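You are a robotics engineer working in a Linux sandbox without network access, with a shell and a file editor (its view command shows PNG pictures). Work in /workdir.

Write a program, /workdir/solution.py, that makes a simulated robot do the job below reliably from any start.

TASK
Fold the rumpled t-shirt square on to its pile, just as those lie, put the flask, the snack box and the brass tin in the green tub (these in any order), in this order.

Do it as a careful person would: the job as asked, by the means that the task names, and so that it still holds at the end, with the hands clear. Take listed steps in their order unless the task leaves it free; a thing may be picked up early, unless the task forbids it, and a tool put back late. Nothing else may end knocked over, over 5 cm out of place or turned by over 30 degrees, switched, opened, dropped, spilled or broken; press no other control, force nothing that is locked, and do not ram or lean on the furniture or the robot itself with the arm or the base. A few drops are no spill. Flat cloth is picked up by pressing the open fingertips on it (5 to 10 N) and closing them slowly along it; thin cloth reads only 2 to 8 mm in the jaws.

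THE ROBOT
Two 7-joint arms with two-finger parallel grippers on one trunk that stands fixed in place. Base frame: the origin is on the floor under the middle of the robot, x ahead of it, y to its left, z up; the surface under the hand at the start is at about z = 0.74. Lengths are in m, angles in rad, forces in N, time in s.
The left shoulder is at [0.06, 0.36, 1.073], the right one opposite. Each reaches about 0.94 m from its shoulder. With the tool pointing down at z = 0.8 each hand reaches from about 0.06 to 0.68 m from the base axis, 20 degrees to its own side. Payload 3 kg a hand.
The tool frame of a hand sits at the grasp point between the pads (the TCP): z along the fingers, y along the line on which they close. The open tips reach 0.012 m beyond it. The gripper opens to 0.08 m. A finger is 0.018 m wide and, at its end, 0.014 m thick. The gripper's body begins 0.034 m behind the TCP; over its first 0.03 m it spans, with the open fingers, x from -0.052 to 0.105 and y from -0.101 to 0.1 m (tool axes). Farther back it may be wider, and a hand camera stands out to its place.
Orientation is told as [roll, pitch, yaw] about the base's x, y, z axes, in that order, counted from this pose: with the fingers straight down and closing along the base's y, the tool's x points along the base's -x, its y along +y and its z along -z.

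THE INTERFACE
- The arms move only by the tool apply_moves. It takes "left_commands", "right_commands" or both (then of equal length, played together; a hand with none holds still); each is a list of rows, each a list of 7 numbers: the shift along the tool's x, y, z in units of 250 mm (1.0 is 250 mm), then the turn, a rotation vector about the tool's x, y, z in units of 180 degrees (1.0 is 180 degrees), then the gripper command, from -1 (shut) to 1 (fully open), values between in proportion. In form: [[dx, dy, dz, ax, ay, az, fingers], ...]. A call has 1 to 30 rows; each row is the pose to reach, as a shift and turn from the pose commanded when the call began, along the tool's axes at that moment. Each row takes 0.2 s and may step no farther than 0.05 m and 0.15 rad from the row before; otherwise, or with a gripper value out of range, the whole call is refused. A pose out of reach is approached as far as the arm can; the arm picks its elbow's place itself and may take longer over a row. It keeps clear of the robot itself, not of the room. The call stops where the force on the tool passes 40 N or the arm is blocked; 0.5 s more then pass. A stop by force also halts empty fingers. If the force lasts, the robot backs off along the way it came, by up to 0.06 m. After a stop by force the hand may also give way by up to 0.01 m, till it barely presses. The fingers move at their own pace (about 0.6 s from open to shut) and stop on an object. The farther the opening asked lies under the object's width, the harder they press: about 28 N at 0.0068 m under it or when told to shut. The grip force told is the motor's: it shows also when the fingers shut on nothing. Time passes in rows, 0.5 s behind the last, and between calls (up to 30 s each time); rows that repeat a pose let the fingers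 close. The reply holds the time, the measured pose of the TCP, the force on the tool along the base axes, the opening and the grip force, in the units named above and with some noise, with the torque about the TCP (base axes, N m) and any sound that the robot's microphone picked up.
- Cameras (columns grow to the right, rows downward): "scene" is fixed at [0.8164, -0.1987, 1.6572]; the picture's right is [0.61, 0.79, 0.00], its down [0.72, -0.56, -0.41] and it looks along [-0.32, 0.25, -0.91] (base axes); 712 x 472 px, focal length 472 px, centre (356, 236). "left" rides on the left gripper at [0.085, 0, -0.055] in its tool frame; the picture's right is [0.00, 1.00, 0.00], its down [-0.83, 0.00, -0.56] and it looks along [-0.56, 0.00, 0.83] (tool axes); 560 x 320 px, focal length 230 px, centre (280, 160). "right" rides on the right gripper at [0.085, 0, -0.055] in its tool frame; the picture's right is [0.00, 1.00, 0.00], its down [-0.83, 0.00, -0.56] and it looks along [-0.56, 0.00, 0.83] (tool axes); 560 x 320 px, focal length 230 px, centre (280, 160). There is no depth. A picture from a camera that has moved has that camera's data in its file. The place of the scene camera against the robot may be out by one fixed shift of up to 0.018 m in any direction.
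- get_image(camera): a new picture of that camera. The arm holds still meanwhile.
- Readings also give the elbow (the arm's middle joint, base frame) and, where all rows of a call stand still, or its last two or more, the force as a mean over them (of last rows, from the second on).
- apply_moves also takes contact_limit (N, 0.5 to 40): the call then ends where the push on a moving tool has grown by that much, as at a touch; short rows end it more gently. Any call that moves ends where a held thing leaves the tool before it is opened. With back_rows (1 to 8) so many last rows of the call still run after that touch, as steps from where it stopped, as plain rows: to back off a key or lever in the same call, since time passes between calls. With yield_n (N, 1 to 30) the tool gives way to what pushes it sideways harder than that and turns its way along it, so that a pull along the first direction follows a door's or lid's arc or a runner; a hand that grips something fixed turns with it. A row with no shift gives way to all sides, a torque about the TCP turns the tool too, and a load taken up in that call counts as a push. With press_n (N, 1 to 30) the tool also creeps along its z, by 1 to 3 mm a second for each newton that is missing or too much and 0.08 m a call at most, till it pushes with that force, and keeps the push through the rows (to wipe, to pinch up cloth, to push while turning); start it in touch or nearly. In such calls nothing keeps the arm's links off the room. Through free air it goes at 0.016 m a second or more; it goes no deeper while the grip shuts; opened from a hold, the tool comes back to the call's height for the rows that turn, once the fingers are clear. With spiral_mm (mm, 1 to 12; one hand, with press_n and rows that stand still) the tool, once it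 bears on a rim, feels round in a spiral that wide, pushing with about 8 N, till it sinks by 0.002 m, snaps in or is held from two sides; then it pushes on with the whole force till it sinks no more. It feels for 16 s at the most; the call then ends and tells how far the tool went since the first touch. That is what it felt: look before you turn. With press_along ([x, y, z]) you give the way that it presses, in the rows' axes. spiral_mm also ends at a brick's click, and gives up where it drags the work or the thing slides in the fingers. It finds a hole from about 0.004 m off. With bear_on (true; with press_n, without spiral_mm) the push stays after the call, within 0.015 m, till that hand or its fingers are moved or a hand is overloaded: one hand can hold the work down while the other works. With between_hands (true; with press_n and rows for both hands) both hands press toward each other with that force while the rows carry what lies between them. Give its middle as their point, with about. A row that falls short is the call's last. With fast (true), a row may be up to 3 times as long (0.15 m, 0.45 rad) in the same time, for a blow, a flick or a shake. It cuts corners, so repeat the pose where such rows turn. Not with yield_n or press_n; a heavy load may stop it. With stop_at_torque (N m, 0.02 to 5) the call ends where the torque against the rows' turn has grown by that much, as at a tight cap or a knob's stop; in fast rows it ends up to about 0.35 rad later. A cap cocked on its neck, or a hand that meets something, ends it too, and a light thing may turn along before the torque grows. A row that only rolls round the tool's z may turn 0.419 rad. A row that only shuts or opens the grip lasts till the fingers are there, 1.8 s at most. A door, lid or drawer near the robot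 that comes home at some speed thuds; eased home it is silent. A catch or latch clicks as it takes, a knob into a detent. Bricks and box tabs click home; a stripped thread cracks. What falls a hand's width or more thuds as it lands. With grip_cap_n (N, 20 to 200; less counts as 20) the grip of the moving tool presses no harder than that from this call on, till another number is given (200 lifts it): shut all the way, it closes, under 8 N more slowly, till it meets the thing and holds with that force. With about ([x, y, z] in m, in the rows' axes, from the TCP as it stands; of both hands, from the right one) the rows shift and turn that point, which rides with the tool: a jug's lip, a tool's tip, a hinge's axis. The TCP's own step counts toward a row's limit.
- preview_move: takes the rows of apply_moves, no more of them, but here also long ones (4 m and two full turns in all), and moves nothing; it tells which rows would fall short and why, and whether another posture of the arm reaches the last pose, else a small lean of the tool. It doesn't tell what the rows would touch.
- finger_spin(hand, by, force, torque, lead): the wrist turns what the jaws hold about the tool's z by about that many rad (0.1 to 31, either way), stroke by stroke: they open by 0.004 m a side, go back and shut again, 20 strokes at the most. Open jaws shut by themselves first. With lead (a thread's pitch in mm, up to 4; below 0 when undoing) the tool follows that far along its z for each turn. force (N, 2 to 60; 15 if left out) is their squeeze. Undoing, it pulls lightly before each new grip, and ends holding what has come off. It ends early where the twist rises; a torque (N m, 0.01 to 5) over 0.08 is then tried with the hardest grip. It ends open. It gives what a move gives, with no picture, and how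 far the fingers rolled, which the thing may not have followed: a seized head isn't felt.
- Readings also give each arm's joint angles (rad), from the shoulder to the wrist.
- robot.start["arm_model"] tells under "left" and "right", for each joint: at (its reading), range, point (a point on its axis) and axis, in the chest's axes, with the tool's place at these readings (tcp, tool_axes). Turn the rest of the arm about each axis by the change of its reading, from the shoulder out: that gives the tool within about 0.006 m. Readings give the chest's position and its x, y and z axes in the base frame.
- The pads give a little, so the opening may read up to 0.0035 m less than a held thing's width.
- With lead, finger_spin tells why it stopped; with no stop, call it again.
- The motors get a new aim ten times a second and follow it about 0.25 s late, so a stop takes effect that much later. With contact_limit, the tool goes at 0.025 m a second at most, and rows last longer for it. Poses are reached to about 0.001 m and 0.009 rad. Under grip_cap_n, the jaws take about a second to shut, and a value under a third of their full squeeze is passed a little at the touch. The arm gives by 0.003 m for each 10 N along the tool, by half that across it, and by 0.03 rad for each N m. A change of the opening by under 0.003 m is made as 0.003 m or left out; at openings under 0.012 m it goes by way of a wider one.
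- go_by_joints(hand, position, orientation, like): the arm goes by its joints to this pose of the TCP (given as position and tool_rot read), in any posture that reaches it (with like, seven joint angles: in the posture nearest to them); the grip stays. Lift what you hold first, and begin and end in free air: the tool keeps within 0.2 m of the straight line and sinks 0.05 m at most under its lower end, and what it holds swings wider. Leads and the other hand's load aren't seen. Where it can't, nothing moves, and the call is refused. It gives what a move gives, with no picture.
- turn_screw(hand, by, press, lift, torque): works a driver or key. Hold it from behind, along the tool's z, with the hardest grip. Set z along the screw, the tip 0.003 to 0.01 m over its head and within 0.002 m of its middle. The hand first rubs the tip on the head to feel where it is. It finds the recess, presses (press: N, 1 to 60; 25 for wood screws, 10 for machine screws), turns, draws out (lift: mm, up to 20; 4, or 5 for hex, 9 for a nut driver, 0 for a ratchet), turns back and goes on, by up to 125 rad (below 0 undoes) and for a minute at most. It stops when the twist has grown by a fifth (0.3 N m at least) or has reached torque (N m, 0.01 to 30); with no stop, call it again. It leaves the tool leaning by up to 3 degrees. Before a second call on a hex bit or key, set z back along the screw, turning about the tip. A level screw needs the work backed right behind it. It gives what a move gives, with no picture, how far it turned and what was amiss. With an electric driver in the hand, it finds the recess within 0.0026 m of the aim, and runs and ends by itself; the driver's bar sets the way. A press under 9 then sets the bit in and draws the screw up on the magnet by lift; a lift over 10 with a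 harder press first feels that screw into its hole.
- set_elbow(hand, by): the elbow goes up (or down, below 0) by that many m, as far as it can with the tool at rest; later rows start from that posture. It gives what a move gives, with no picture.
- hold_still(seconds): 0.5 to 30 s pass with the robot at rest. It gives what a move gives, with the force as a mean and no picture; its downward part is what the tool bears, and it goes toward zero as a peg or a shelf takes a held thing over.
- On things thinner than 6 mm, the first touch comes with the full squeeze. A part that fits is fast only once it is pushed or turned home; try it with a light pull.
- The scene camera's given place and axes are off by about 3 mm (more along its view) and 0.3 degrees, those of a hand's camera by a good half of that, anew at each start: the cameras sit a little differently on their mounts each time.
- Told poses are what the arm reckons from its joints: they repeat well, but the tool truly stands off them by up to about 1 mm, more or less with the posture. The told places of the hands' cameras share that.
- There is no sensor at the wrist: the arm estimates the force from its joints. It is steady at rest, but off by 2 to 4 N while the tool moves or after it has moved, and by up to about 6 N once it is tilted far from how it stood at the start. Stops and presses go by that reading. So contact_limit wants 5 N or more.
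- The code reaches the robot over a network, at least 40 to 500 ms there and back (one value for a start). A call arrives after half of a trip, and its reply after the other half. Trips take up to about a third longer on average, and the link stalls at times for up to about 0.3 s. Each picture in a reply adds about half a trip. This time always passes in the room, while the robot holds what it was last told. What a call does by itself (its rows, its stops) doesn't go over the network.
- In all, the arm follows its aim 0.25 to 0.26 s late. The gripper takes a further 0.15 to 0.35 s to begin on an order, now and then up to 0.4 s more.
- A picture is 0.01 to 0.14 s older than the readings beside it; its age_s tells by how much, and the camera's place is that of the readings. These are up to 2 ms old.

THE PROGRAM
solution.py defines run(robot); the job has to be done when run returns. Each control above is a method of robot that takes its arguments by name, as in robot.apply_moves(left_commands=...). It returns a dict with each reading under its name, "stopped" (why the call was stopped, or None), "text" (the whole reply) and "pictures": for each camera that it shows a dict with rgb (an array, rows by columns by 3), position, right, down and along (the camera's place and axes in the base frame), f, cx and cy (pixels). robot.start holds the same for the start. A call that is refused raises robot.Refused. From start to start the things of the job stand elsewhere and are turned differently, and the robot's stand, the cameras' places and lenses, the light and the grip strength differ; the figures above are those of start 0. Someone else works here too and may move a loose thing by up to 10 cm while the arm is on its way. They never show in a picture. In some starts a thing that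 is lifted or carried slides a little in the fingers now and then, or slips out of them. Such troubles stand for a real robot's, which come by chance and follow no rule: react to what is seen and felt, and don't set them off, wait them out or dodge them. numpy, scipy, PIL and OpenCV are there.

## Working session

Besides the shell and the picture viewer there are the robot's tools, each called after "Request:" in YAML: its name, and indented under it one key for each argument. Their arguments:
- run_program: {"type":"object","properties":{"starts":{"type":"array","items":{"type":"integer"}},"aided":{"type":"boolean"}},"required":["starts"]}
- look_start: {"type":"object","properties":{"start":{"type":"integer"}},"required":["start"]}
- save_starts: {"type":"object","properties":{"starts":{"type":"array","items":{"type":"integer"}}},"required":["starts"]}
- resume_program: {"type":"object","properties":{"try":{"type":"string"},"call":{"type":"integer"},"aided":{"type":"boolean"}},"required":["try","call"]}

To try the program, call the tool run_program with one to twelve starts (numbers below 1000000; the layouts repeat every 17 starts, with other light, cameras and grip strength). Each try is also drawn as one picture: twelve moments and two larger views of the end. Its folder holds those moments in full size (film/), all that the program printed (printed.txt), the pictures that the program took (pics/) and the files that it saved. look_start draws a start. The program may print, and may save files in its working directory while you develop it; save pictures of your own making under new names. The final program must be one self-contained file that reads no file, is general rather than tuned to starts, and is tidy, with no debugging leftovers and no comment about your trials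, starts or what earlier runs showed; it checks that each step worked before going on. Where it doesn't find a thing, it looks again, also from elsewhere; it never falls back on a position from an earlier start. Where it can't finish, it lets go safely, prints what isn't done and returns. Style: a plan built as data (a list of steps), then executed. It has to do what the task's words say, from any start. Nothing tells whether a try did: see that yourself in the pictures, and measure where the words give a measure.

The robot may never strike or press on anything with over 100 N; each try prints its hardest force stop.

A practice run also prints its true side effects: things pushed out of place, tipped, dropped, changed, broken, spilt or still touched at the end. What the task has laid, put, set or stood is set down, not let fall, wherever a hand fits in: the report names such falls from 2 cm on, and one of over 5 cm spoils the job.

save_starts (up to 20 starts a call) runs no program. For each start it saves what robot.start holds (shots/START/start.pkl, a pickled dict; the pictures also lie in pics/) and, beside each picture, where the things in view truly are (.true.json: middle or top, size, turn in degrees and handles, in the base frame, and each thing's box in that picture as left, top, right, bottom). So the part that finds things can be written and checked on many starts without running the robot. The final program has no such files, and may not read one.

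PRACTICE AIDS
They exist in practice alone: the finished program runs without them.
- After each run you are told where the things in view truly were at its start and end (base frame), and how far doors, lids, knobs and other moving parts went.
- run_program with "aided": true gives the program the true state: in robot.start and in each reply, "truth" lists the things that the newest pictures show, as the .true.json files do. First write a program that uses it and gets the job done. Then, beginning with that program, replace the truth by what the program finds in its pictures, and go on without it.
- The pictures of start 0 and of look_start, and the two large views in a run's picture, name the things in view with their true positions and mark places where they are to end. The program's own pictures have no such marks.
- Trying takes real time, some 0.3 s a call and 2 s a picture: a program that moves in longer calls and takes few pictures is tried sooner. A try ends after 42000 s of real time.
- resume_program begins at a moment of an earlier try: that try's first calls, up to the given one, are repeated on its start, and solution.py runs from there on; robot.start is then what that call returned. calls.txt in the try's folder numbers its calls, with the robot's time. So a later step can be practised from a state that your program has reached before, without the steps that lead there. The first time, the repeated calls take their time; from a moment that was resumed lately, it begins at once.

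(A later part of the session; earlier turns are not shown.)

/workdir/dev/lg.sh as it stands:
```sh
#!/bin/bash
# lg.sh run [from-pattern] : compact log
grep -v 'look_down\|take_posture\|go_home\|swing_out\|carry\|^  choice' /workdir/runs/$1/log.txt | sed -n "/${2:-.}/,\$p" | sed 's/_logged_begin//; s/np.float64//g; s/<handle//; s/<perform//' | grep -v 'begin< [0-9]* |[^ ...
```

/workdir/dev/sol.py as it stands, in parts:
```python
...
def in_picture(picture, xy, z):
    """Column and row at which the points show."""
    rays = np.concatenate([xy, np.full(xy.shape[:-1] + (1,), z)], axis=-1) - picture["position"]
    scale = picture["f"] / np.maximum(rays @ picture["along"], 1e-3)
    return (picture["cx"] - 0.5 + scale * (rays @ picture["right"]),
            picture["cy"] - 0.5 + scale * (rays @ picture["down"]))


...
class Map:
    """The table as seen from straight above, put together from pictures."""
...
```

```bash
cd /workdir && ls runs && dev/lg.sh 015_start56 'OP sides' 150 | head -60; cat dev/pv.py dev/top.py; sed -n 276,286p src/5_cloth.py
```

```text
002_start1
003_start1
004_start0
004_start5
004_start6
005_start22
005_start39
005_start5
005_start56
005_start73
005_start90
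006_start22
006_start39
006_start5
007_start22
007_start39
007_start5
007_start56
008_start56
009_start56
010_start56
011_start0
011_start1
011_start2
011_start3
011_start4
011_start5
011_start6
011_start7
011_start8
012_start10
012_start11
012_start12
012_start13
012_start14
012_start15
012_start16
012_start9
013_start1
013_start12
013_start22
013_start3
013_start5
013_start9
014_start56
015_start56
016_start22
016_start39
016_start5
## OP sides [ 0.52204482 -0.11081615  3.14159265  0.          1.        ]
171 t=447.6/888 begin< 13 |l 0.352 -0.017 0.824 F0 0 -0.1 w29.6 g0 |r 0.675 -0.017 0.824 F-2 -0 0.4 w29.9 g0
172 t=449.2/909 pinch 5 |l 0.353 -0.018 0.758 F-1 2 13.2 w29.6 g0 |r 0.675 -0.017 0.755 F-2 0 3.5 w29.6 g0
173 t=450.0/924 pinch 1 |l 0.352 -0.018 0.758 F0 0 6.3 w29.2 g0 |r 0.675 -0.017 0.755 F-2 -1 4.2 w29.9 g0
174 t=450.9/935 pinch 1 |l 0.352 -0.018 0.758 F0 0 6.5 w29.2 g0 |r 0.676 -0.017 0.754 F-3 -1 7.7 w29.9 g0
175 t=457.5/1050 pinch 6 |l 0.352 -0.018 0.759 F-1 -0 5.1 w2.7 g10 |r 0.676 -0.016 0.754 F-2 -1 7.6 w3.1 g7
176 t=461.3/1102 handle 16 |l 0.407 0.146 1.111 F1 0 -0.8 w2.7 g10 |r 0.727 0.143 1.119 F-1 -1 -0.2 w2.7 g6
177 t=468.7/1206 handle 30 |l 0.406 0.005 0.856 F1 1 -1.6 w2.7 g9 |r 0.731 0.003 0.857 F-1 -0 0.0 w2.7 g5
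178 t=471.1/1245 handle 5 |l 0.407 0.112 0.771 F1 0 -0.9 w2.4 g10 |r 0.727 0.108 0.770 F-1 0 1.7 w2.7 g5
179 t=473.0/1269 handle 1 |l 0.407 0.112 0.771 F1 0 -0.8 w17.3 g0 |r 0.727 0.110 0.771 F-1 0 1.8 w17.7 g0
180 t=475.1/1286 handle 7 |l 0.408 0.152 0.850 F2 -0 -0.3 w17.3 g0 |r 0.726 0.148 0.850 F-0 -0 1.0 w17.7 g0
## Box(centre=array([0.56307083, 0.03400809]), heading=(0.014183448769381796), sides=array([0.4266521 , 0.17462073])) (0.369 0.026 0.742) (0.371 0.055
198 t=515.1/1370 slide_pile<_run_code 2 |r 0.457 -0.689 0.758 F-0 0 0.4 w79.9 g0
199 t=517.3/1377 slide_pile<_run_code 8 |r 0.465 -0.636 0.758 F0 -2 -0.4 w79.9 g0
200 t=519.5/1385 slide_pile<_run_code 17 |r 0.498 -0.540 0.763 F1 -0 -0.3 w79.9 g0 !! ['stopped in row 9 (right hand): the force on the tool passed it
201 t=521.1/1389 slide_pile<_run_code 5 |r 0.547 -0.418 0.835 F0 0 -0.2 w79.9 g0
214 t=544.8/1438 slide_pile<_run_code 2 |l 0.398 -0.324 0.758 F-0 0 0.6 w79.6 g0
215 t=546.4/1442 slide_pile<_run_code 5 |l 0.426 -0.322 0.759 F-1 1 0.9 w79.6 g0
216 t=547.5/1446 slide_pile<_run_code 2 |l 0.453 -0.321 0.762 F-1 1 3.8 w79.6 g0
217 t=548.7/1450 slide_pile<_run_code 3 |l 0.428 -0.323 0.835 F0 0 -0.1 w79.6 g0
## OP pile
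232 t=582.5/1523 begin< 12 |l 0.554 0.083 0.829 F1 0 -0.3 w29.9 g0 |r 0.554 -0.014 0.828 F-1 -0 0.4 w30.3 g0
233 t=584.1/1536 pinch 5 |l 0.554 0.083 0.759 F0 -0 0.7 w29.9 g0 |r 0.555 -0.015 0.759 F-2 -1 2.8 w30.3 g0
234 t=584.9/1549 pinch 1 |l 0.554 0.082 0.759 F0 0 3.1 w29.9 g0 |r 0.555 -0.015 0.758 F-2 -0 4.8 w30.3 g0
235 t=585.8/1560 pinch 1 |l 0.554 0.082 0.758 F-0 0 5.8 w29.9 g0 |r 0.555 -0.015 0.757 F-2 -1 6.5 w30.3 g0
236 t=592.4/1675 pinch 6 |l 0.554 0.083 0.758 F2 1 5.1 w2.7 g5 |r 0.555 -0.015 0.757 F-1 -1 5.5 w3.4 g6
237 t=597.5/1748 handle 22 |l 0.716 -0.253 1.043 F1 1 -0.3 w2.7 g5 |r 0.728 -0.356 1.038 F-1 -0 -0.2 w3.4 g6
238 t=601.7/1823 handle 17 |l 0.481 -0.274 0.825 F0 -0 -0.1 w2.4 g5 |r 0.487 -0.371 0.826 F1 0 0.0 w3.4 g6
239 t=602.9/1845 handle 1 |l 0.481 -0.274 0.825 F0 -0 0.2 w21.4 g0 |r 0.487 -0.371 0.825 F1 -0 0.0 w22.4 g0
240 t=605.4/1876 handle 7 |l 0.447 -0.275 0.847 F-1 -0 0.2 w21.4 g0 |r 0.450 -0.373 0.853 F0 1 -0.2 w22.4 g0 !! ['left hand out of reach, approached a
## on pile (0.685 -0.419 0.780) (0.651 -0.271 0.783) (0.687 -0.291 0.794) (0.687 -0.339 0.799) (0.684 -0.322 0.798) 0.836
248 t=627.1/1933 slide_pile<_run_code 2 |r 0.624 -0.181 0.757 F-2 0 1.3 w79.6 g0
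249 t=629.3/1960 slide_pile<_run_code 8 |r 0.615 -0.230 0.758 F-1 1 1.1 w79.6 g0
250 t=632.9/2023 slide_pile<_run_code 15 |r 0.530 -0.445 0.768 F0 4 9.8 w79.2 g0
251 t=634.1/2034 slide_pile<_run_code 3 |r 0.528 -0.421 0.835 F-1 1 1.3 w79.6 g0
## home (0.600 -0.668 0.770) (0.574 -0.518 0.783) (0.609 -0.540 0.794) (0.607 -0.588 0.798) (0.605 -0.571 0.798) 0.833
import sys,pickle,cv2,numpy as np
# pv.py scale cols run idx[:x0,y0,x1,y1] ...   raw pictures -> view/a.png
sc,cols=float(sys.argv[1]),int(sys.argv[2]); ims=[]; crop=None
for a in sys.argv[3:]:
    if '_start' in a: run=a; continue
    if a.startswith('c'): crop=list(map(int,a[1:].split(','))) if len(a)>1 else None; continue
    im=pickle.load(open(f'/workdir/runs/{run}/p{int(a):03d}.pkl','rb'))[0]['rgb'][:,:,::-1]
    if crop: im=im[crop[1]:crop[3],crop[0]:crop[2]]
    im=np.clip(im*min(2,110/max(1,im.mean())),0,255).astype(np.uint8)
    im=cv2.resize(im,None,fx=sc,fy=sc,interpolation=cv2.INTER_CUBIC if sc>1 else cv2.INTER_AREA); cv2.putText(im,run.replace('_start','s')+' '+a,(3,12),0,.4,(0,0,255)); ims.append(im)
H=max(i.shape[0] for i in ims);W=max(i.shape[1] for i in ims); o=np.zeros(((len(ims)+cols-1)//cols*H,cols*W,3),np.uint8)
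for k,i in enumerate(ims): o[k//cols*H:k//cols*H+i.shape[0],k%cols*W:k%cols*W+i.shape[1]]=i
cv2.imwrite('/workdir/view/a.png',o)
import sys,pickle,cv2,numpy as np
sys.path.insert(0,'/workdir/dev')
from ortho import ortho
# top.py out x0 x1 y0 y1 res cols z files
out=sys.argv[1]; x0,x1,y0,y1,res=map(float,sys.argv[2:7]); cols=int(sys.argv[7]); z=float(sys.argv[8]); ims=[]
for f in sys.argv[9:]:
    p,t=pickle.load(open(f,'rb')); im=ortho(p,x0,x1,y0,y1,res,z)[:,:,::-1].copy()
    for x in np.arange(np.ceil(x0/.05)*.05,x1,.05):
        r=int((x1-x)/res); cv2.line(im,(0,r),(6,r),(255,255,255)); cv2.putText(im,f'{x:.2f}',(8,r+4),0,.33,(255,255,255))
    for y in np.arange(np.ceil(y0/.05)*.05,y1,.05):
        c=int((y1-y)/res); cv2.line(im,(c,0),(c,6),(255,255,255)); cv2.putText(im,f'{y:.2f}',(c-14,16),0,.33,(255,255,255))
    for s in t or []:
        if s['name']=='yellow t-shirt':
            for q in s['own_corners']+[s['neck']]: cv2.circle(im,(int((y1-q[1])/res),int((x1-q[0])/res)),2,(0,0,255),-1)
    cv2.putText(im,f.replace('runs/','')[:-4],(40,im.shape[0]-6),0,.4,(0,0,255)); ims.append(im)
while len(ims)%cols: ims.append(ims[0]*0)
cv2.imwrite(out,np.vstack([np.hstack(ims[i:i+cols]) for i in range(0,len(ims),cols)]))
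                (-0.21, 0.36, 0), (-0.21, 0.35, 0), (0.09, 0.075, -0.3), (0.149, 0.06, -0.3), (0.03, 0.15, 0),
                (-0.005, 0.158, 0.3), (0.045 - free, 0.045, 1), (-free, 0.015, 1))]
            excursion = middle[1] - 0.06 * np.sin(forward)
            candidates.append((4 * abs(collar) + 10 * abs(excursion - 0.05), grips, Lay(collar, forward, 1.0, track)))
        lay = self.perform(candidates, pace=0.028)
        return lay and lay.axis

    def fold_onto_pile(self, strip, neck):
        """Lift the strip by its middle and draw it on to the pile, the collar's half on top."""
        pile, top = self.rig.obstacles["pile"]
        top -= TABLE
```

View /workdir/start0/pics/000_scene.png

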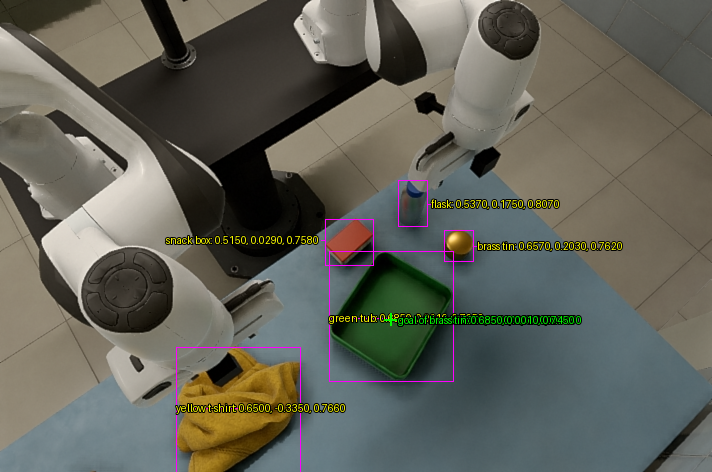

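```bash
cd /workdir && grep PIC runs/015_start56/log.txt | tail -22 | cut -c1-70; python3 dev/pv.py 1.3 2 015_start56 $(grep PIC runs/015_start56/log.txt | tail -14 | awk '{print substr($3,2)+0}' | sed -n '1p;3p;4p;5p;13p;14p')
```

```text
110 PIC p021 left look_down<see<bring
114 PIC p022 left look_down<see<bring
118 PIC p023 left aim_again<carry<bring
125 PIC p024 left look_down<see<bring
129 PIC p025 left look_down<see<bring
133 PIC p026 left aim_again<carry<bring
144 PIC p027 left look_down<see<bring
148 PIC p028 left look_down<see<bring
161 PIC p029 left look_down<see<bring
165 PIC p030 right look_down<look<_run_code
167 PIC p031 right look_down<look<_run_code
184 PIC p032 left look_down<look<_run_code
186 PIC p033 left look_down<look<_run_code
190 PIC p034 left look_down<_run_code<_run_module_as_main
194 PIC p035 right look_down<see<slide_pile
205 PIC p036 right look_down<see<slide_pile
209 PIC p037 right look_down<see<slide_pile
222 PIC p038 right look_down<see<slide_pile
226 PIC p039 left look_down<look<_run_code
228 PIC p040 left look_down<look<_run_code
244 PIC p041 right look_down<_run_code<_run_module_as_main
255 PIC p042 right look_down<_run_code<_run_module_as_main
```

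View /workdir/view/a.png

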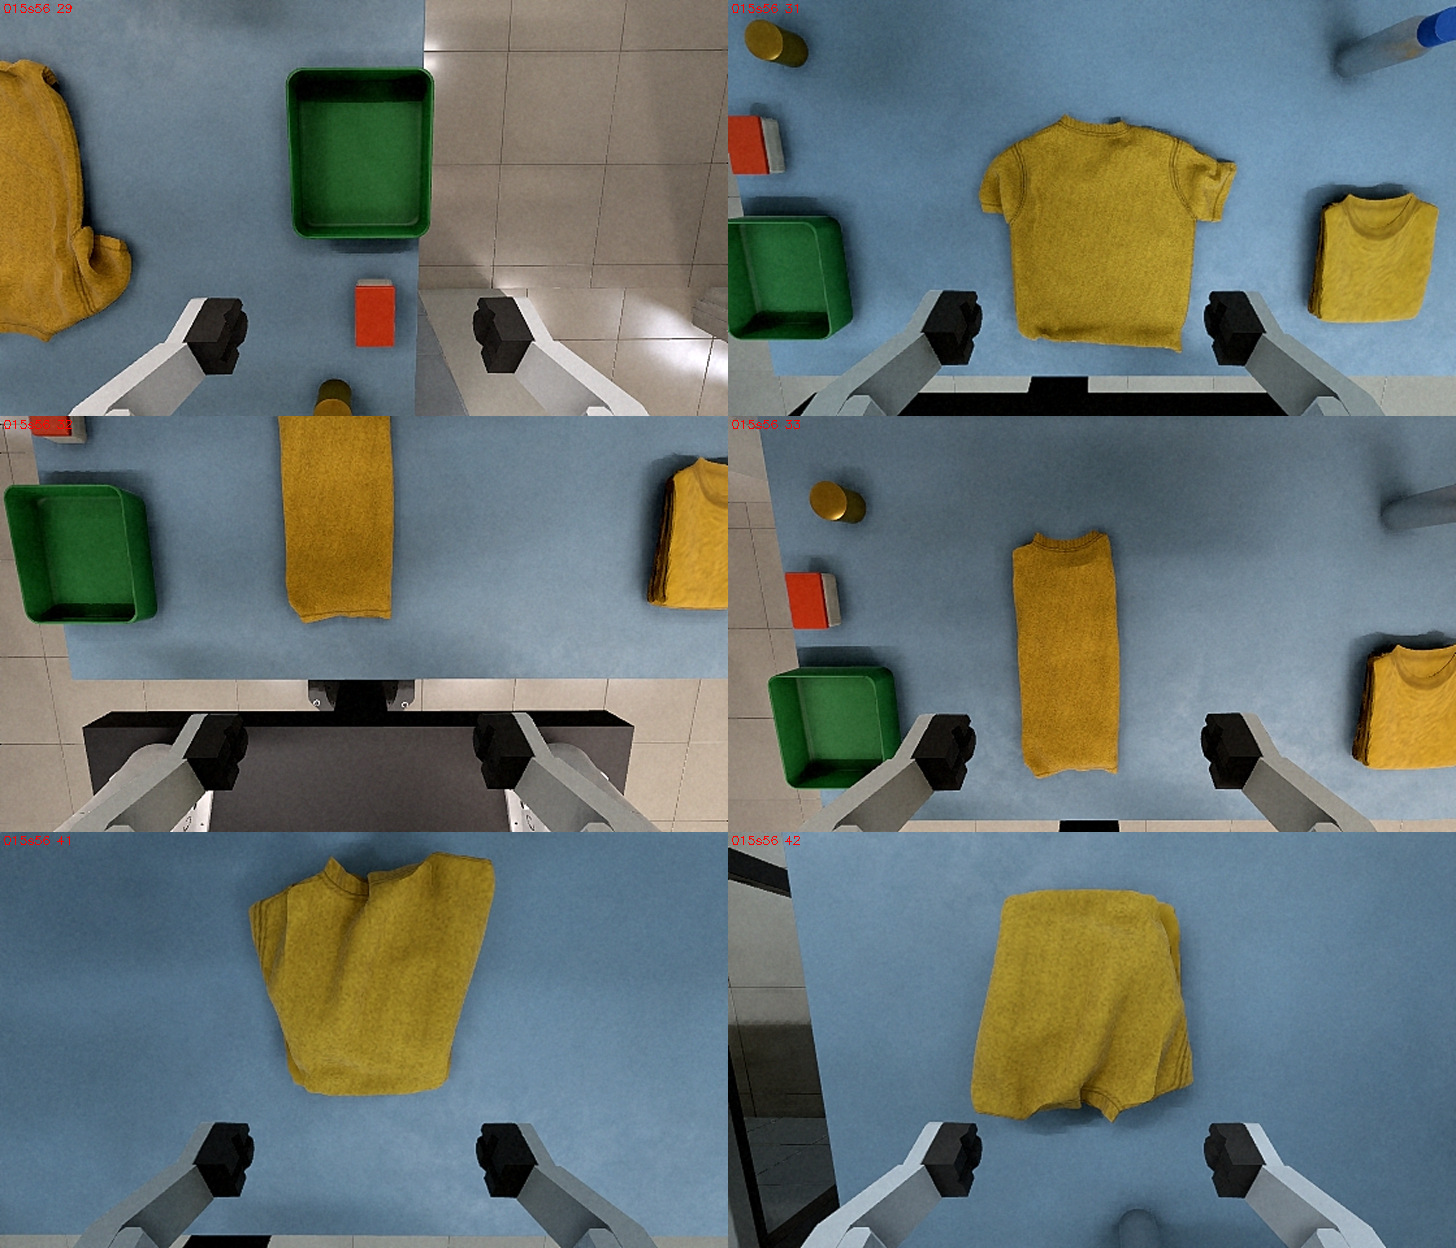

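```bash
cd /workdir && for r in 007_start39 007_start56 007_start5 007_start22 006_start22 006_start39 006_start5 005_start73 013_start22 013_start1 013_start12 013_start3 013_start5 013_start9; do echo $r $(ls runs/$r/*.pkl 2>/dev/null | wc -l); done; cat dev/looks.py dev/fits.py dev/data.py; cat dev/xlib.py | sed -n 60,132p
```

```text
007_start39 5
007_start56 5
007_start5 4
007_start22 4
006_start22 0
006_start39 0
006_start5 0
005_start73 3
013_start22 57
013_start1 48
013_start12 57
013_start3 61
013_start5 56
013_start9 58
import sys,re,pickle,numpy as np,cv2
from sol import *
def looks(d):
    out=[];cur=[]
    for l in open(d+'/log.txt'):
        m=re.match(r'\d+ PIC (p\d+) (\w+) (.*)',l)
        if m and m[3].startswith('look_down<look') and 'survey' not in m[3] and 'see' not in m[3]: cur.append(m[1])
        elif cur and (l.startswith('##') or 'pinch' in l or 'see' in l): out.append(cur); cur=[]
    return [[pickle.load(open(f'{d}/{p}.pkl','rb')) for p in c] for c in out],out
def tile(L,tag,lo=(.24,-.38),hi=(.94,.32),cell=.0028):
    m=Map([l[0] for l in L],lo,hi,cell); im=np.stack([m.layer(lambda p:p['rgb'][...,k]) for k in(2,1,0)],-1)
    im=np.clip(im*(130/max(1,im[m.seen].mean()))*.8,0,255).astype(np.uint8)[::-1,::-1].copy()
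    t=[t for t in L[-1][1] if t['name']=='yellow t-shirt']
    if t:
        for n,q in zip(['1','2','B','A','n'],t[0]['own_corners']+[t[0]['neck']]):
            c=np.array(m.shape)-m.cells(q[:2]); cv2.putText(im,n,(int(c[1])-3,int(c[0])+3),0,.35,(0,0,255))
    cv2.putText(im,tag,(2,10),0,.35,(255,255,255)); return im
if __name__=='__main__':
    rows=[]
    for d in sys.argv[2:]:
        d,_,sel=d.partition(':'); LL,N=looks('/workdir/runs/'+d); idx=[int(c) for c in sel] or range(len(LL))
        rows+=[tile(LL[i],f'{d[4:]} #{i} {N[i][0]}') for i in idx if i<len(LL)]
    cols=int(sys.argv[1])
    while len(rows)%cols: rows.append(rows[0]*0)
    cv2.imwrite('/workdir/view/a.png',np.vstack([np.hstack(rows[i:i+cols]) for i in range(0,len(rows),cols)]))
import sys; sys.path.insert(0,'/workdir/dev')
from looks import *
ims=[]; cell=float(sys.argv[2])
for a in sys.argv[3:]:
    d,_,sel=a.partition(':'); LL=looks('/workdir/runs/'+d)[0]
    for i in sel:
        L=LL[int(i)]; c=np.array([t for t in L[-1][1] if t['name']=='yellow t-shirt'][0]['centre'][:2])
        S=Sight([l[0] for l in L],c-[.33,.3],c+[.33,.3],[]); c=S.extent().centre; f,cr=S.fit(); R=.29; im=tile(L,f'{d[4:]} #{i} {f.match:.2f} {cr.match:.2f}',c-R,c+R,cell); m=Map([],c-R,c+R,cell)
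        for lie,cols in [(cr,[(0,0,255),(255,0,255)])] if f.match<.72 else [(f,[(0,255,0)])]:
            for k,col in zip(lie.layers(m),cols): cv2.drawContours(im,cv2.findContours(k[::-1,::-1].astype(np.uint8),cv2.RETR_EXTERNAL,cv2.CHAIN_APPROX_NONE)[0],-1,col)
        ims.append(im)
H=min(i.shape[0] for i in ims); ims=[i[:H,:H] for i in ims]; cols=int(sys.argv[1])
while len(ims)%cols: ims.append(ims[0]*0)
cv2.imwrite('/workdir/view/a.png',np.vstack([np.hstack(ims[i:i+cols]) for i in range(0,len(ims),cols)]))
import pickle,cv2,numpy as np,glob
PILE={0:(.641,-.655),6:(.491,-.705),15:(.491,-.755)}
def proj(p,q):
    P=np.array(q)-p['position']; d=P@p['along']; return p['cx']+p['f']*(P@p['right'])/d,p['cy']+p['f']*(P@p['down'])/d
def survey(s):
    d=glob.glob(f'/workdir/runs/01[12]_start{s}')[0]
    L=[pickle.load(open(f'{d}/p00{k}.pkl','rb')) for k in(1,2,3,4)]
    T={t['name']:t for t in L[-1][1]}
    if 'folded yellow t-shirt' not in T: T['folded yellow t-shirt']={'centre':[*PILE[s],.771],'yaw':-89}
    return [l[0] for l in L],T
                n=max(n,int(np.ceil(np.linalg.norm(p-cur[h][0])/step)),int(np.ceil(Rot.from_matrix(cur[h][1].T@Q).magnitude()/turn)))
            for h in w:
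                rv=Rot.from_matrix(cur[h][1].T@tg[h][1]).as_rotvec()
                for i in range(1,n+1):
                    a=i/n; paths[h].append((cur[h][0]*(1-a)+a*tg[h][0],cur[h][1]@Rot.from_rotvec(rv*a).as_matrix(),tg[h][2]))
            cur=tg
        return s.play(paths,tag,**kw)
    def grip(s,gs,tag='grip',**kw):
        return s.play({h:[(*s.cmd[h],g) for g in v] for h,v in gs.items()},tag,**kw)
    def pic(s,cam,tag=''):
        r=s.r.get_image(camera=cam); s.last={**s.last,**r}; s.log('pic',cam,tag); s.n+=1; cv2.imwrite(f'p{s.n:02d}_{tag}_{cam}.png',r['pictures'][cam]['rgb'][:,:,::-1]); pickle.dump((r['pictures'][cam],r.get('truth')),open(f'p{s.n:02d}_{tag}_{cam}.pkl','wb')); return r['pictures'][cam]
    def shirt(s):
        for t in s.last['truth']:
            if t['name']=='yellow t-shirt': return t

    def corner(s,i): return np.array(s.shirt()['own_corners'][i])
    def lookpose(s,xy,h=.45):
        Q=down(0,-.43,0); return (np.array([xy[0],xy[1],.74+h])-Q@[.085,0,-.055],Q)
    def move_thing(s,t,q,z,g,yaw):
        p=np.array(t['centre']); p[2]=z; q=np.array([q[0],q[1],z+.001])
        s.go('thing',left=[([p[0],p[1],.97],down(yaw),1),(p,None)])
        s.grip({'left':[g]})
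        s.go('thing',left=[([p[0],p[1],.97],None),([q[0],q[1],.97],down(0)),(q,None)])
        s.grip({'left':[1]})
        s.go('thing',left=([q[0],q[1],1.],None))
def variant():
    import os
    for k in range(100):
        try: os.close(os.open(f'/tmp/var/{k}',os.O_CREAT|os.O_EXCL)); print('VARIANT',k); open(f'VARIANT_{k}','w'); return k
        except FileExistsError: pass
def near(yaw,ref=0.): return (yaw-ref+np.pi/2)%np.pi-np.pi/2+ref
def V(*a): return np.array(a,float)
def clear5(x):
    T={t['name']:t for t in x.r.start['truth']}
    x.move_thing(T['flask'],(.62,.45),.85,-.4,0)
    x.move_thing(T['snack box'],(.68,.30),.76,.1,near(np.radians(T['snack box']['yaw'])+np.pi/2))
    x.move_thing(T['brass tin'],(.78,.38),.765,.1,0)
HP=np.pi/2
SG={'left':1,'right':-1}
def pinch2(x,spec,z=.755,g=0.):
    '''spec: hand -> (xy,R)'''
    x.go('over',**{h:[([*q,.85],Q,g),([*q,.775],None),([*q,z],None)] for h,(q,Q) in spec.items()})
    x.grip({h:[-1] for h in spec})
def release(x,hs,g=-.3,up=.06):
    x.grip({h:[g] for h in hs},'open')
def look(x,tag,xy=(.52,-.15),h=.45):
    L=x.cmd['left'][0]; Rr=x.cmd['right'][0]
    x.go('away',left=[([L[0],L[1],max(L[2],.86)],None),([.5,.3,1.08],down(0))],right=[([Rr[0],Rr[1],max(Rr[2],.86)],None),(*x.lookpose(xy,h),1)])
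    return x.pic('right',tag)
def lay2(x,span,L,x0,x1,yaw,yc=-.15,lean=.25):
    d=np.sign(x1-x0)
    def both(px,z): return {h:[([a,yc+s*span/2,b],down(yaw*-s,lean,-s*HP)) for a,b in zip(px,z)] for h,s in SG.items()}
    x.go('stretch',**both([x0],[.76+L]))
    x.go('lay',**both([x0+d*.03,x1-d*.08,x1],[.70+L,.79,.765]))
    release(x,SG)

def arc(p0,p1,z0,z1,h,n=8):
    p0=np.array(p0,float);p1=np.array(p1,float)
    return [V(*(p0+(p1-p0)*(1-np.cos(a))/2),z0+(z1-z0)*a/np.pi+h*np.sin(a)) for a in np.linspace(0,np.pi,n+1)[1:]]

def tilt(Q,lean,toward): return Rot.from_rotvec(V(np.sin(toward),-np.cos(toward),0)*lean).as_matrix()@Q
def fold(x,spec,z1=.772,z=.755,g=-.3,hf=.33,lean=.45):
    """spec: hand -> (from xy,to xy,R)"""
    x.go('over',**{h:[([*a,.84],Q,g),([*a,.80],),([*a,.775],),([*a,.764],),([*a,.759],),([*a,z],)] for h,(a,b,Q) in spec.items()})
    x.grip({h:[-1] for h in spec})
    w={};o={}
    for h,(a,b,Q) in spec.items():
        d=np.subtract(b,a); L=np.linalg.norm(d); d=d/L; az=np.arctan2(-d[1],-d[0])
        w[h]=[(p,tilt(Q,lean*(i+1)/8,az)) for i,p in enumerate(arc(a,b,.757,z1,hf*L))]
        o[h]=[(V(*(b+.012*d),z1+.004),),(V(*(b+.03*d),z1+.02),),(V(*(b+.04*d),.85),)]
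    x.go('fold',**w)
    x.grip({h:[-.6] for h in spec},'open')
    x.go('off',**o)
```

```bash
cd /workdir && ls runs/007_start39/*.pkl runs/007_start5/*.pkl runs/005_start73/*.pkl | tr '\n' ' '; grep '^##' runs/013_start{1,3,5,9,12,22}/log.txt | grep 'OP\|TROUB' | cut -c6-60 | tr '\n' ';'; cd dev && python3 looks.py 6 013_start1 013_start3 013_start5 013_start9 013_start12 013_start22
```

```text
runs/005_start73/p01_hang_left.pkl runs/005_start73/p02_held_scene.pkl runs/005_start73/p03_laid_right.pkl runs/007_start39/p01_hang_left.pkl runs/007_start39/p02_hang_left.pkl runs/007_start39/p03_laid1_right.pkl runs/007_start39/p04_laid2_right.pkl runs/007_start39/p05_collar_right.pkl runs/007_start5/p01_hang_left.pkl runs/007_start5/p02_hang_left.pkl runs/007_start5/p03_laid1_right.pkl runs/007_start5/p04_laid2_right.pkl 013_start1/log.txt:## TROUBLE still in the way: tub;013_start3/log.txt:## OP draw;013_start3/log.txt:## OP ends;013_start3/log.txt:## OP side;013_start3/log.txt:## OP draw;013_start3/log.txt:## OP ends;013_start3/log.txt:## OP side;013_start3/log.txt:## OP draw;013_start3/log.txt:## OP ends;013_start3/log.txt:## TROUBLE not spread;013_start5/log.txt:## OP draw;013_start5/log.txt:## OP ends;013_start5/log.txt:## OP side;013_start5/log.txt:## OP draw;013_start5/log.txt:## OP ends;013_start5/log.txt:## OP draw;013_start5/log.txt:## TROUBLE an arm was stopped on its;013_start5/log.txt:## TROUBLE the brass tin did not get;013_start9/log.txt:## OP draw;013_start9/log.txt:## OP ends;013_start9/log.txt:## OP side;013_start9/log.txt:## OP draw;013_start9/log.txt:## OP ends;013_start9/log.txt:## OP side;013_start9/log.txt:## OP draw;013_start9/log.txt:## TROUBLE not spread;013_start12/log.txt:## OP draw;013_start12/log.txt:## OP ends;013_start12/log.txt:## OP side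;013_start12/log.txt:## OP draw;013_start12/log.txt:## OP ends;013_start12/log.txt:## OP draw;013_start12/log.txt:## TROUBLE not spread;013_start22/log.txt:## OP draw;013_start22/log.txt:## OP ends;013_start22/log.txt:## OP draw;013_start22/log.txt:## OP ends;013_start22/log.txt:## OP draw;013_start22/log.txt:## OP ends;013_start22/log.txt:## TROUBLE not spread;
```

View /workdir/view/a.png

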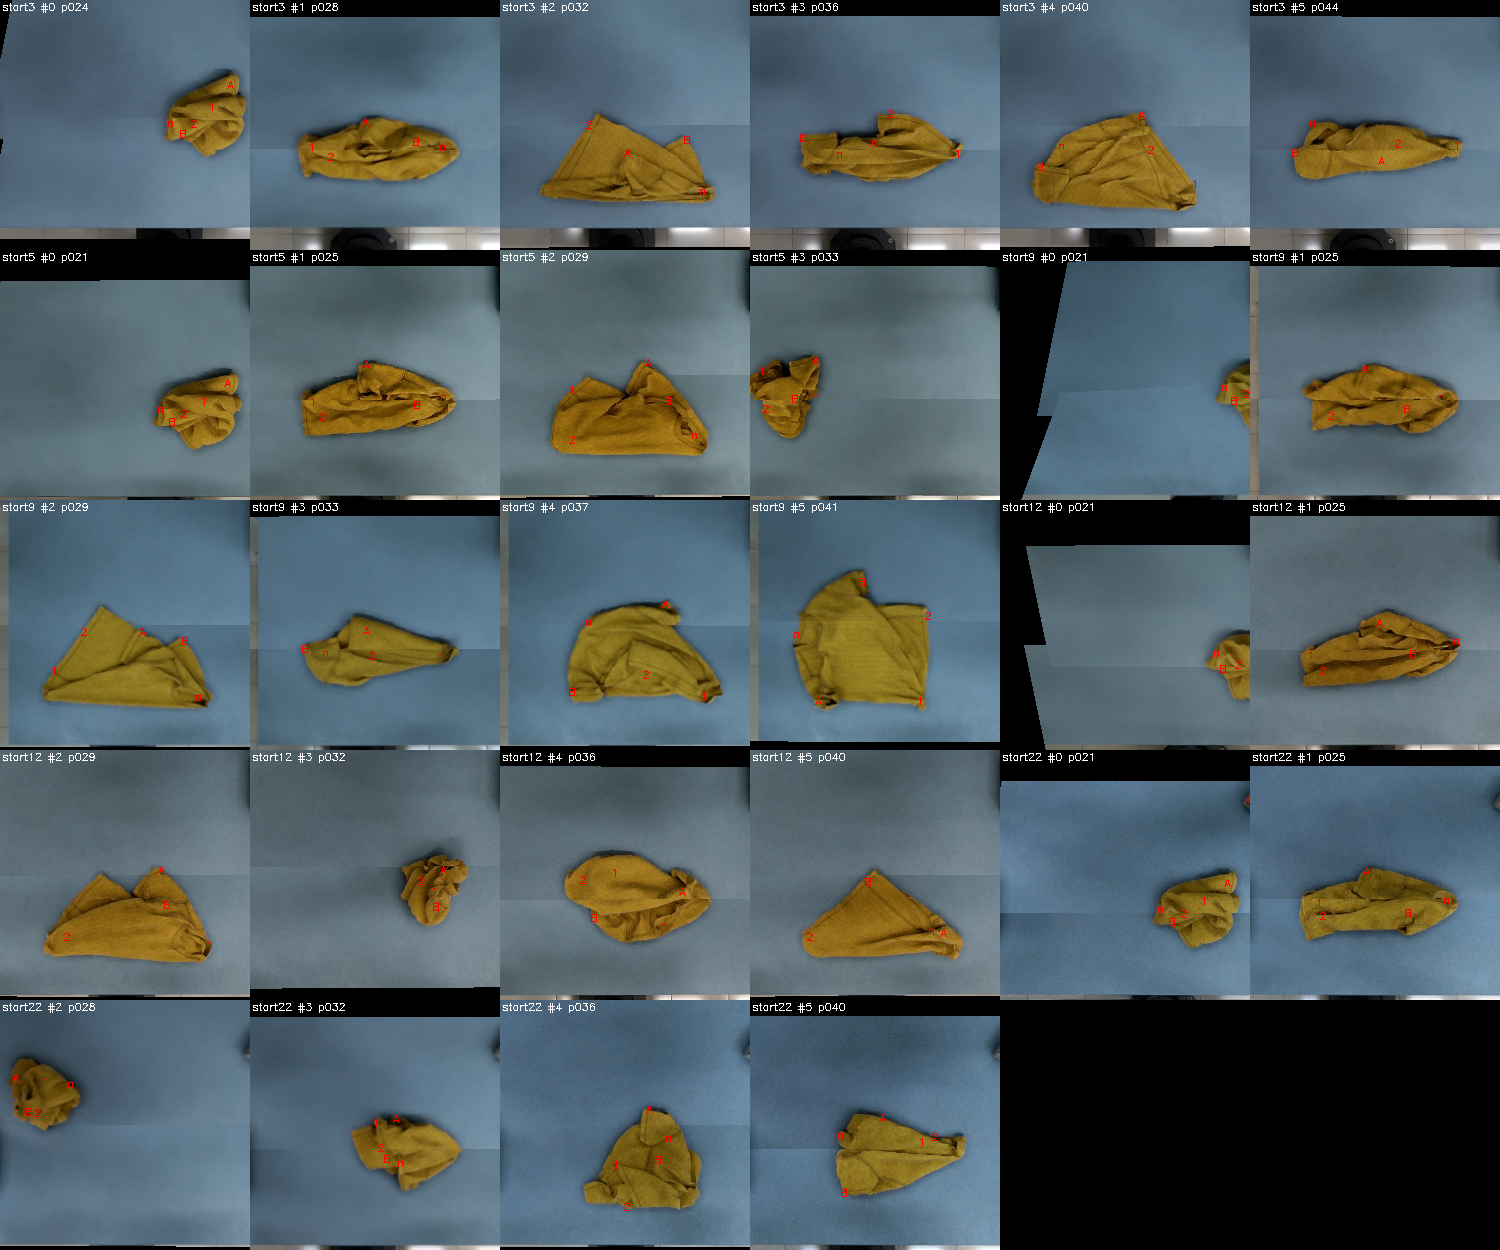

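```bash
cd /workdir && python3 dev/top.py view/a.png .25 .85 -.47 .17 .002 5 .743 runs/007_start{39,56,5,22}/*laid1*.pkl runs/005_start73/p03_laid_right.pkl runs/007_start{39,56,5,22}/*laid2*.pkl; python3 - <<'E'
import pickle,cv2,numpy as np,glob
ims=[]
for f in sorted(glob.glob('runs/007_start*/*hang*.pkl')):
    p,t=pickle.load(open(f,'rb')); ims.append(cv2.resize(p['rgb'][:,:,::-1],(400,229))); print(f[9:],np.round(p['position'],2),np.round(p['along'],2))
a=cv2.imread('view/a.png'); b=np.vstack([np.hstack(ims[i:i+4]) for i in(0,4)]) if len(ims)==8 else np.hstack(ims[:4])
cv2.imwrite('view/a.png',np.vstack([a[:,:1600],b[:,:1600]]))
E
cat runs/007_start56/printed.txt | cut -c1-200 | sed -n 14,40p
```

```text
start22/p01_hang_left.pkl [0.52 0.26 1.08] [-0.   -0.88 -0.48]
start22/p02_hang_left.pkl [0.5  0.05 1.03] [-0.   -0.83 -0.56]
start39/p01_hang_left.pkl [0.52 0.26 1.08] [ 0.   -0.88 -0.48]
start39/p02_hang_left.pkl [0.54 0.04 1.03] [ 0.   -0.83 -0.56]
start5/p01_hang_left.pkl [0.52 0.26 1.08] [-0.   -0.88 -0.48]
start5/p02_hang_left.pkl [0.48 0.04 1.03] [-0.   -0.83 -0.56]
start56/p01_hang_left.pkl [0.52 0.26 1.08] [ 0.   -0.88 -0.48]
start56/p02_hang_left.pkl [0.54 0.04 1.03] [-0.   -0.83 -0.56]
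```

View /workdir/view/a.png

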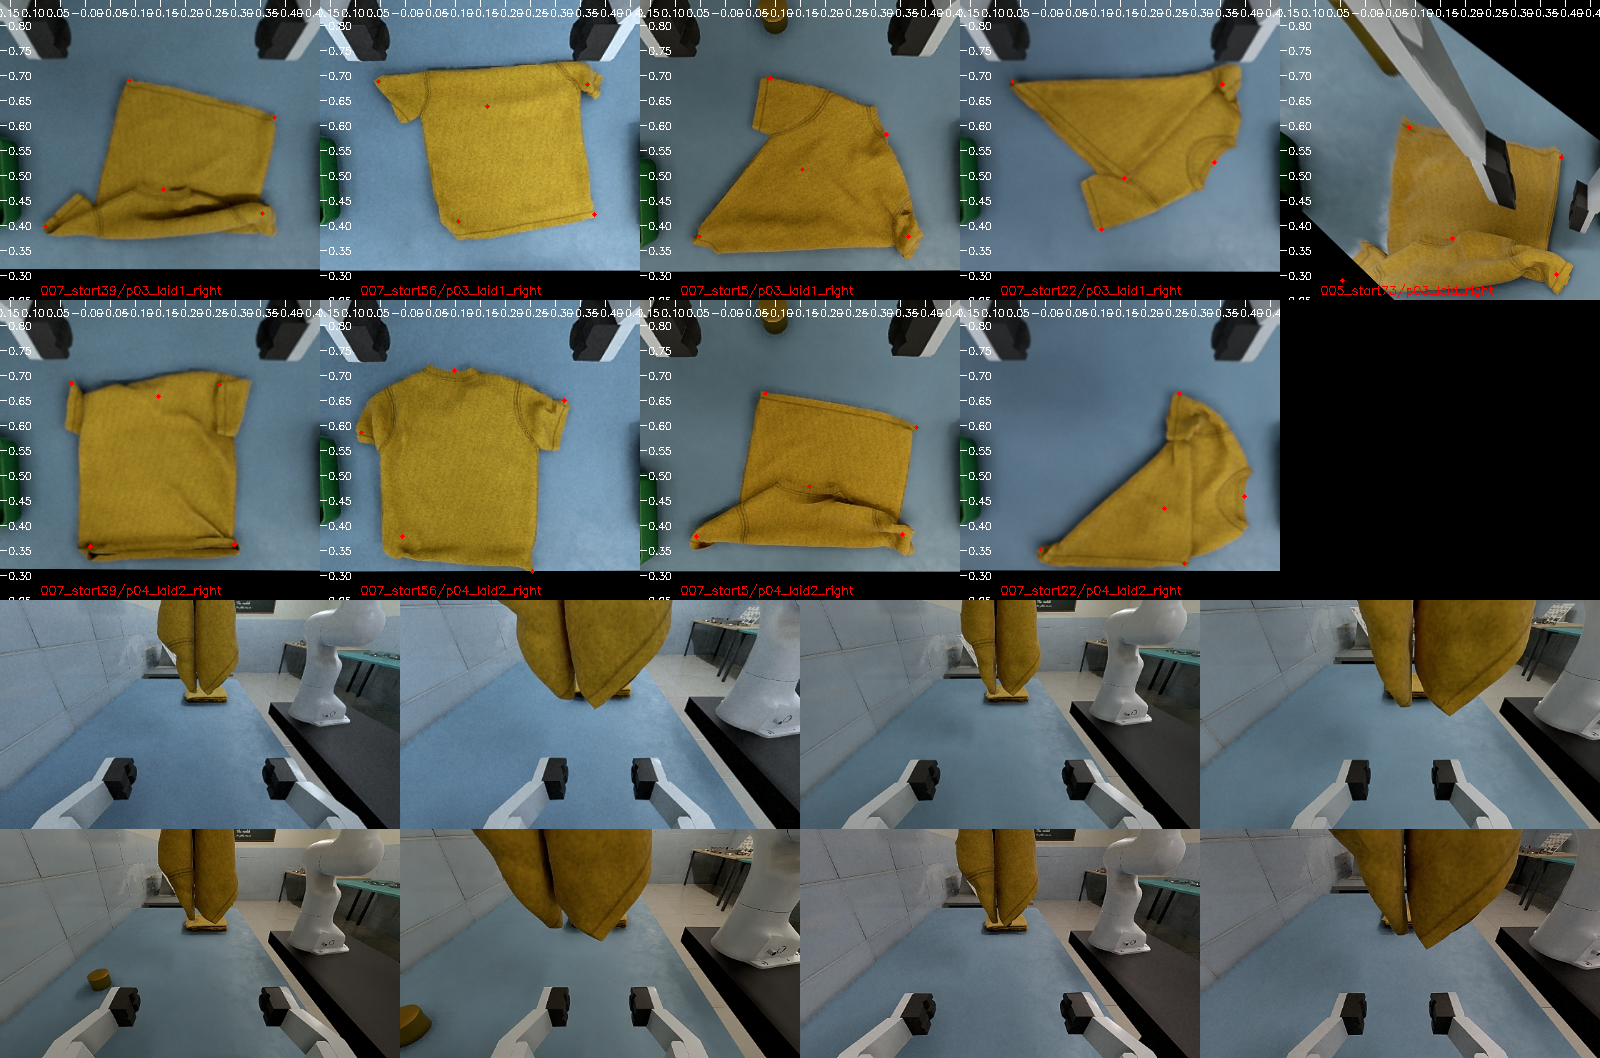

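```bash
cd /workdir/dev && cat > /tmp/z.py <<'E'
import sys; sys.path.insert(0,'/workdir/dev')
from looks import *
def L(f): return pickle.load(open('/workdir/runs/'+f,'rb'))
def crop(p,c,z=.743,R=.09,cell=.0006):
    m=Map([],np.array(c)-R,np.array(c)+R,cell); u,v=in_picture(p,m.points,z)
    im=cv2.remap(p['rgb'][:,:,::-1].copy(),u.astype('f4'),v.astype('f4'),cv2.INTER_CUBIC)[::-1,::-1]
    return np.clip(im*(110/im.mean()),0,255).astype('u1')
def neck(t,n='yellow t-shirt'): return [s for s in t if s['name']==n][0]
ims=[]
for f in ['007_start22/p03_laid1_right.pkl','007_start22/p04_laid2_right.pkl','007_start56/p04_laid2_right.pkl','007_start56/p05_collar_right.pkl','015_start56/p031.pkl','015_start56/p034.pkl','013_start9/p041.pkl']:
    p,t=L(f); ims.append(crop(p,neck(t)['neck'][:2])); print(f,np.round(p['position'],2))
p,t=L('015_start56/p035.pkl'); s=neck(t,'folded yellow t-shirt'); print(s); ims.append(crop(p,np.array(s['centre'][:2])+[.08,0],.782))
p,t=L('007_start39/p03_laid1_right.pkl'); ims.append(crop(p,[.66,-.1]))
p,t=L('013_start3/p033.pkl'); ims.append(crop(p,[.57,.0]))
cv2.imwrite('/workdir/view/a.png',np.vstack([np.hstack(ims[:5]),np.hstack(ims[5:])]))
E
python3 /tmp/z.py
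```

```text
007_start22/p03_laid1_right.pkl [ 0.52 -0.15  1.19]
007_start22/p04_laid2_right.pkl [ 0.52 -0.15  1.19]
007_start56/p04_laid2_right.pkl [ 0.52 -0.15  1.19]
007_start56/p05_collar_right.pkl [ 0.66 -0.15  0.96]
015_start56/p031.pkl [ 0.66 -0.09  1.24]
015_start56/p034.pkl [0.56 0.03 1.04]
013_start9/p041.pkl [ 0.46 -0.02  1.24]
{'name': 'folded yellow t-shirt', 'centre': [0.49, -0.563, 0.75], 'size': [0.189, 0.229, 0.021], 'yaw': -91.0, 'tilt': 0, 'foot_top_z': [0.738, 0.762]}
```

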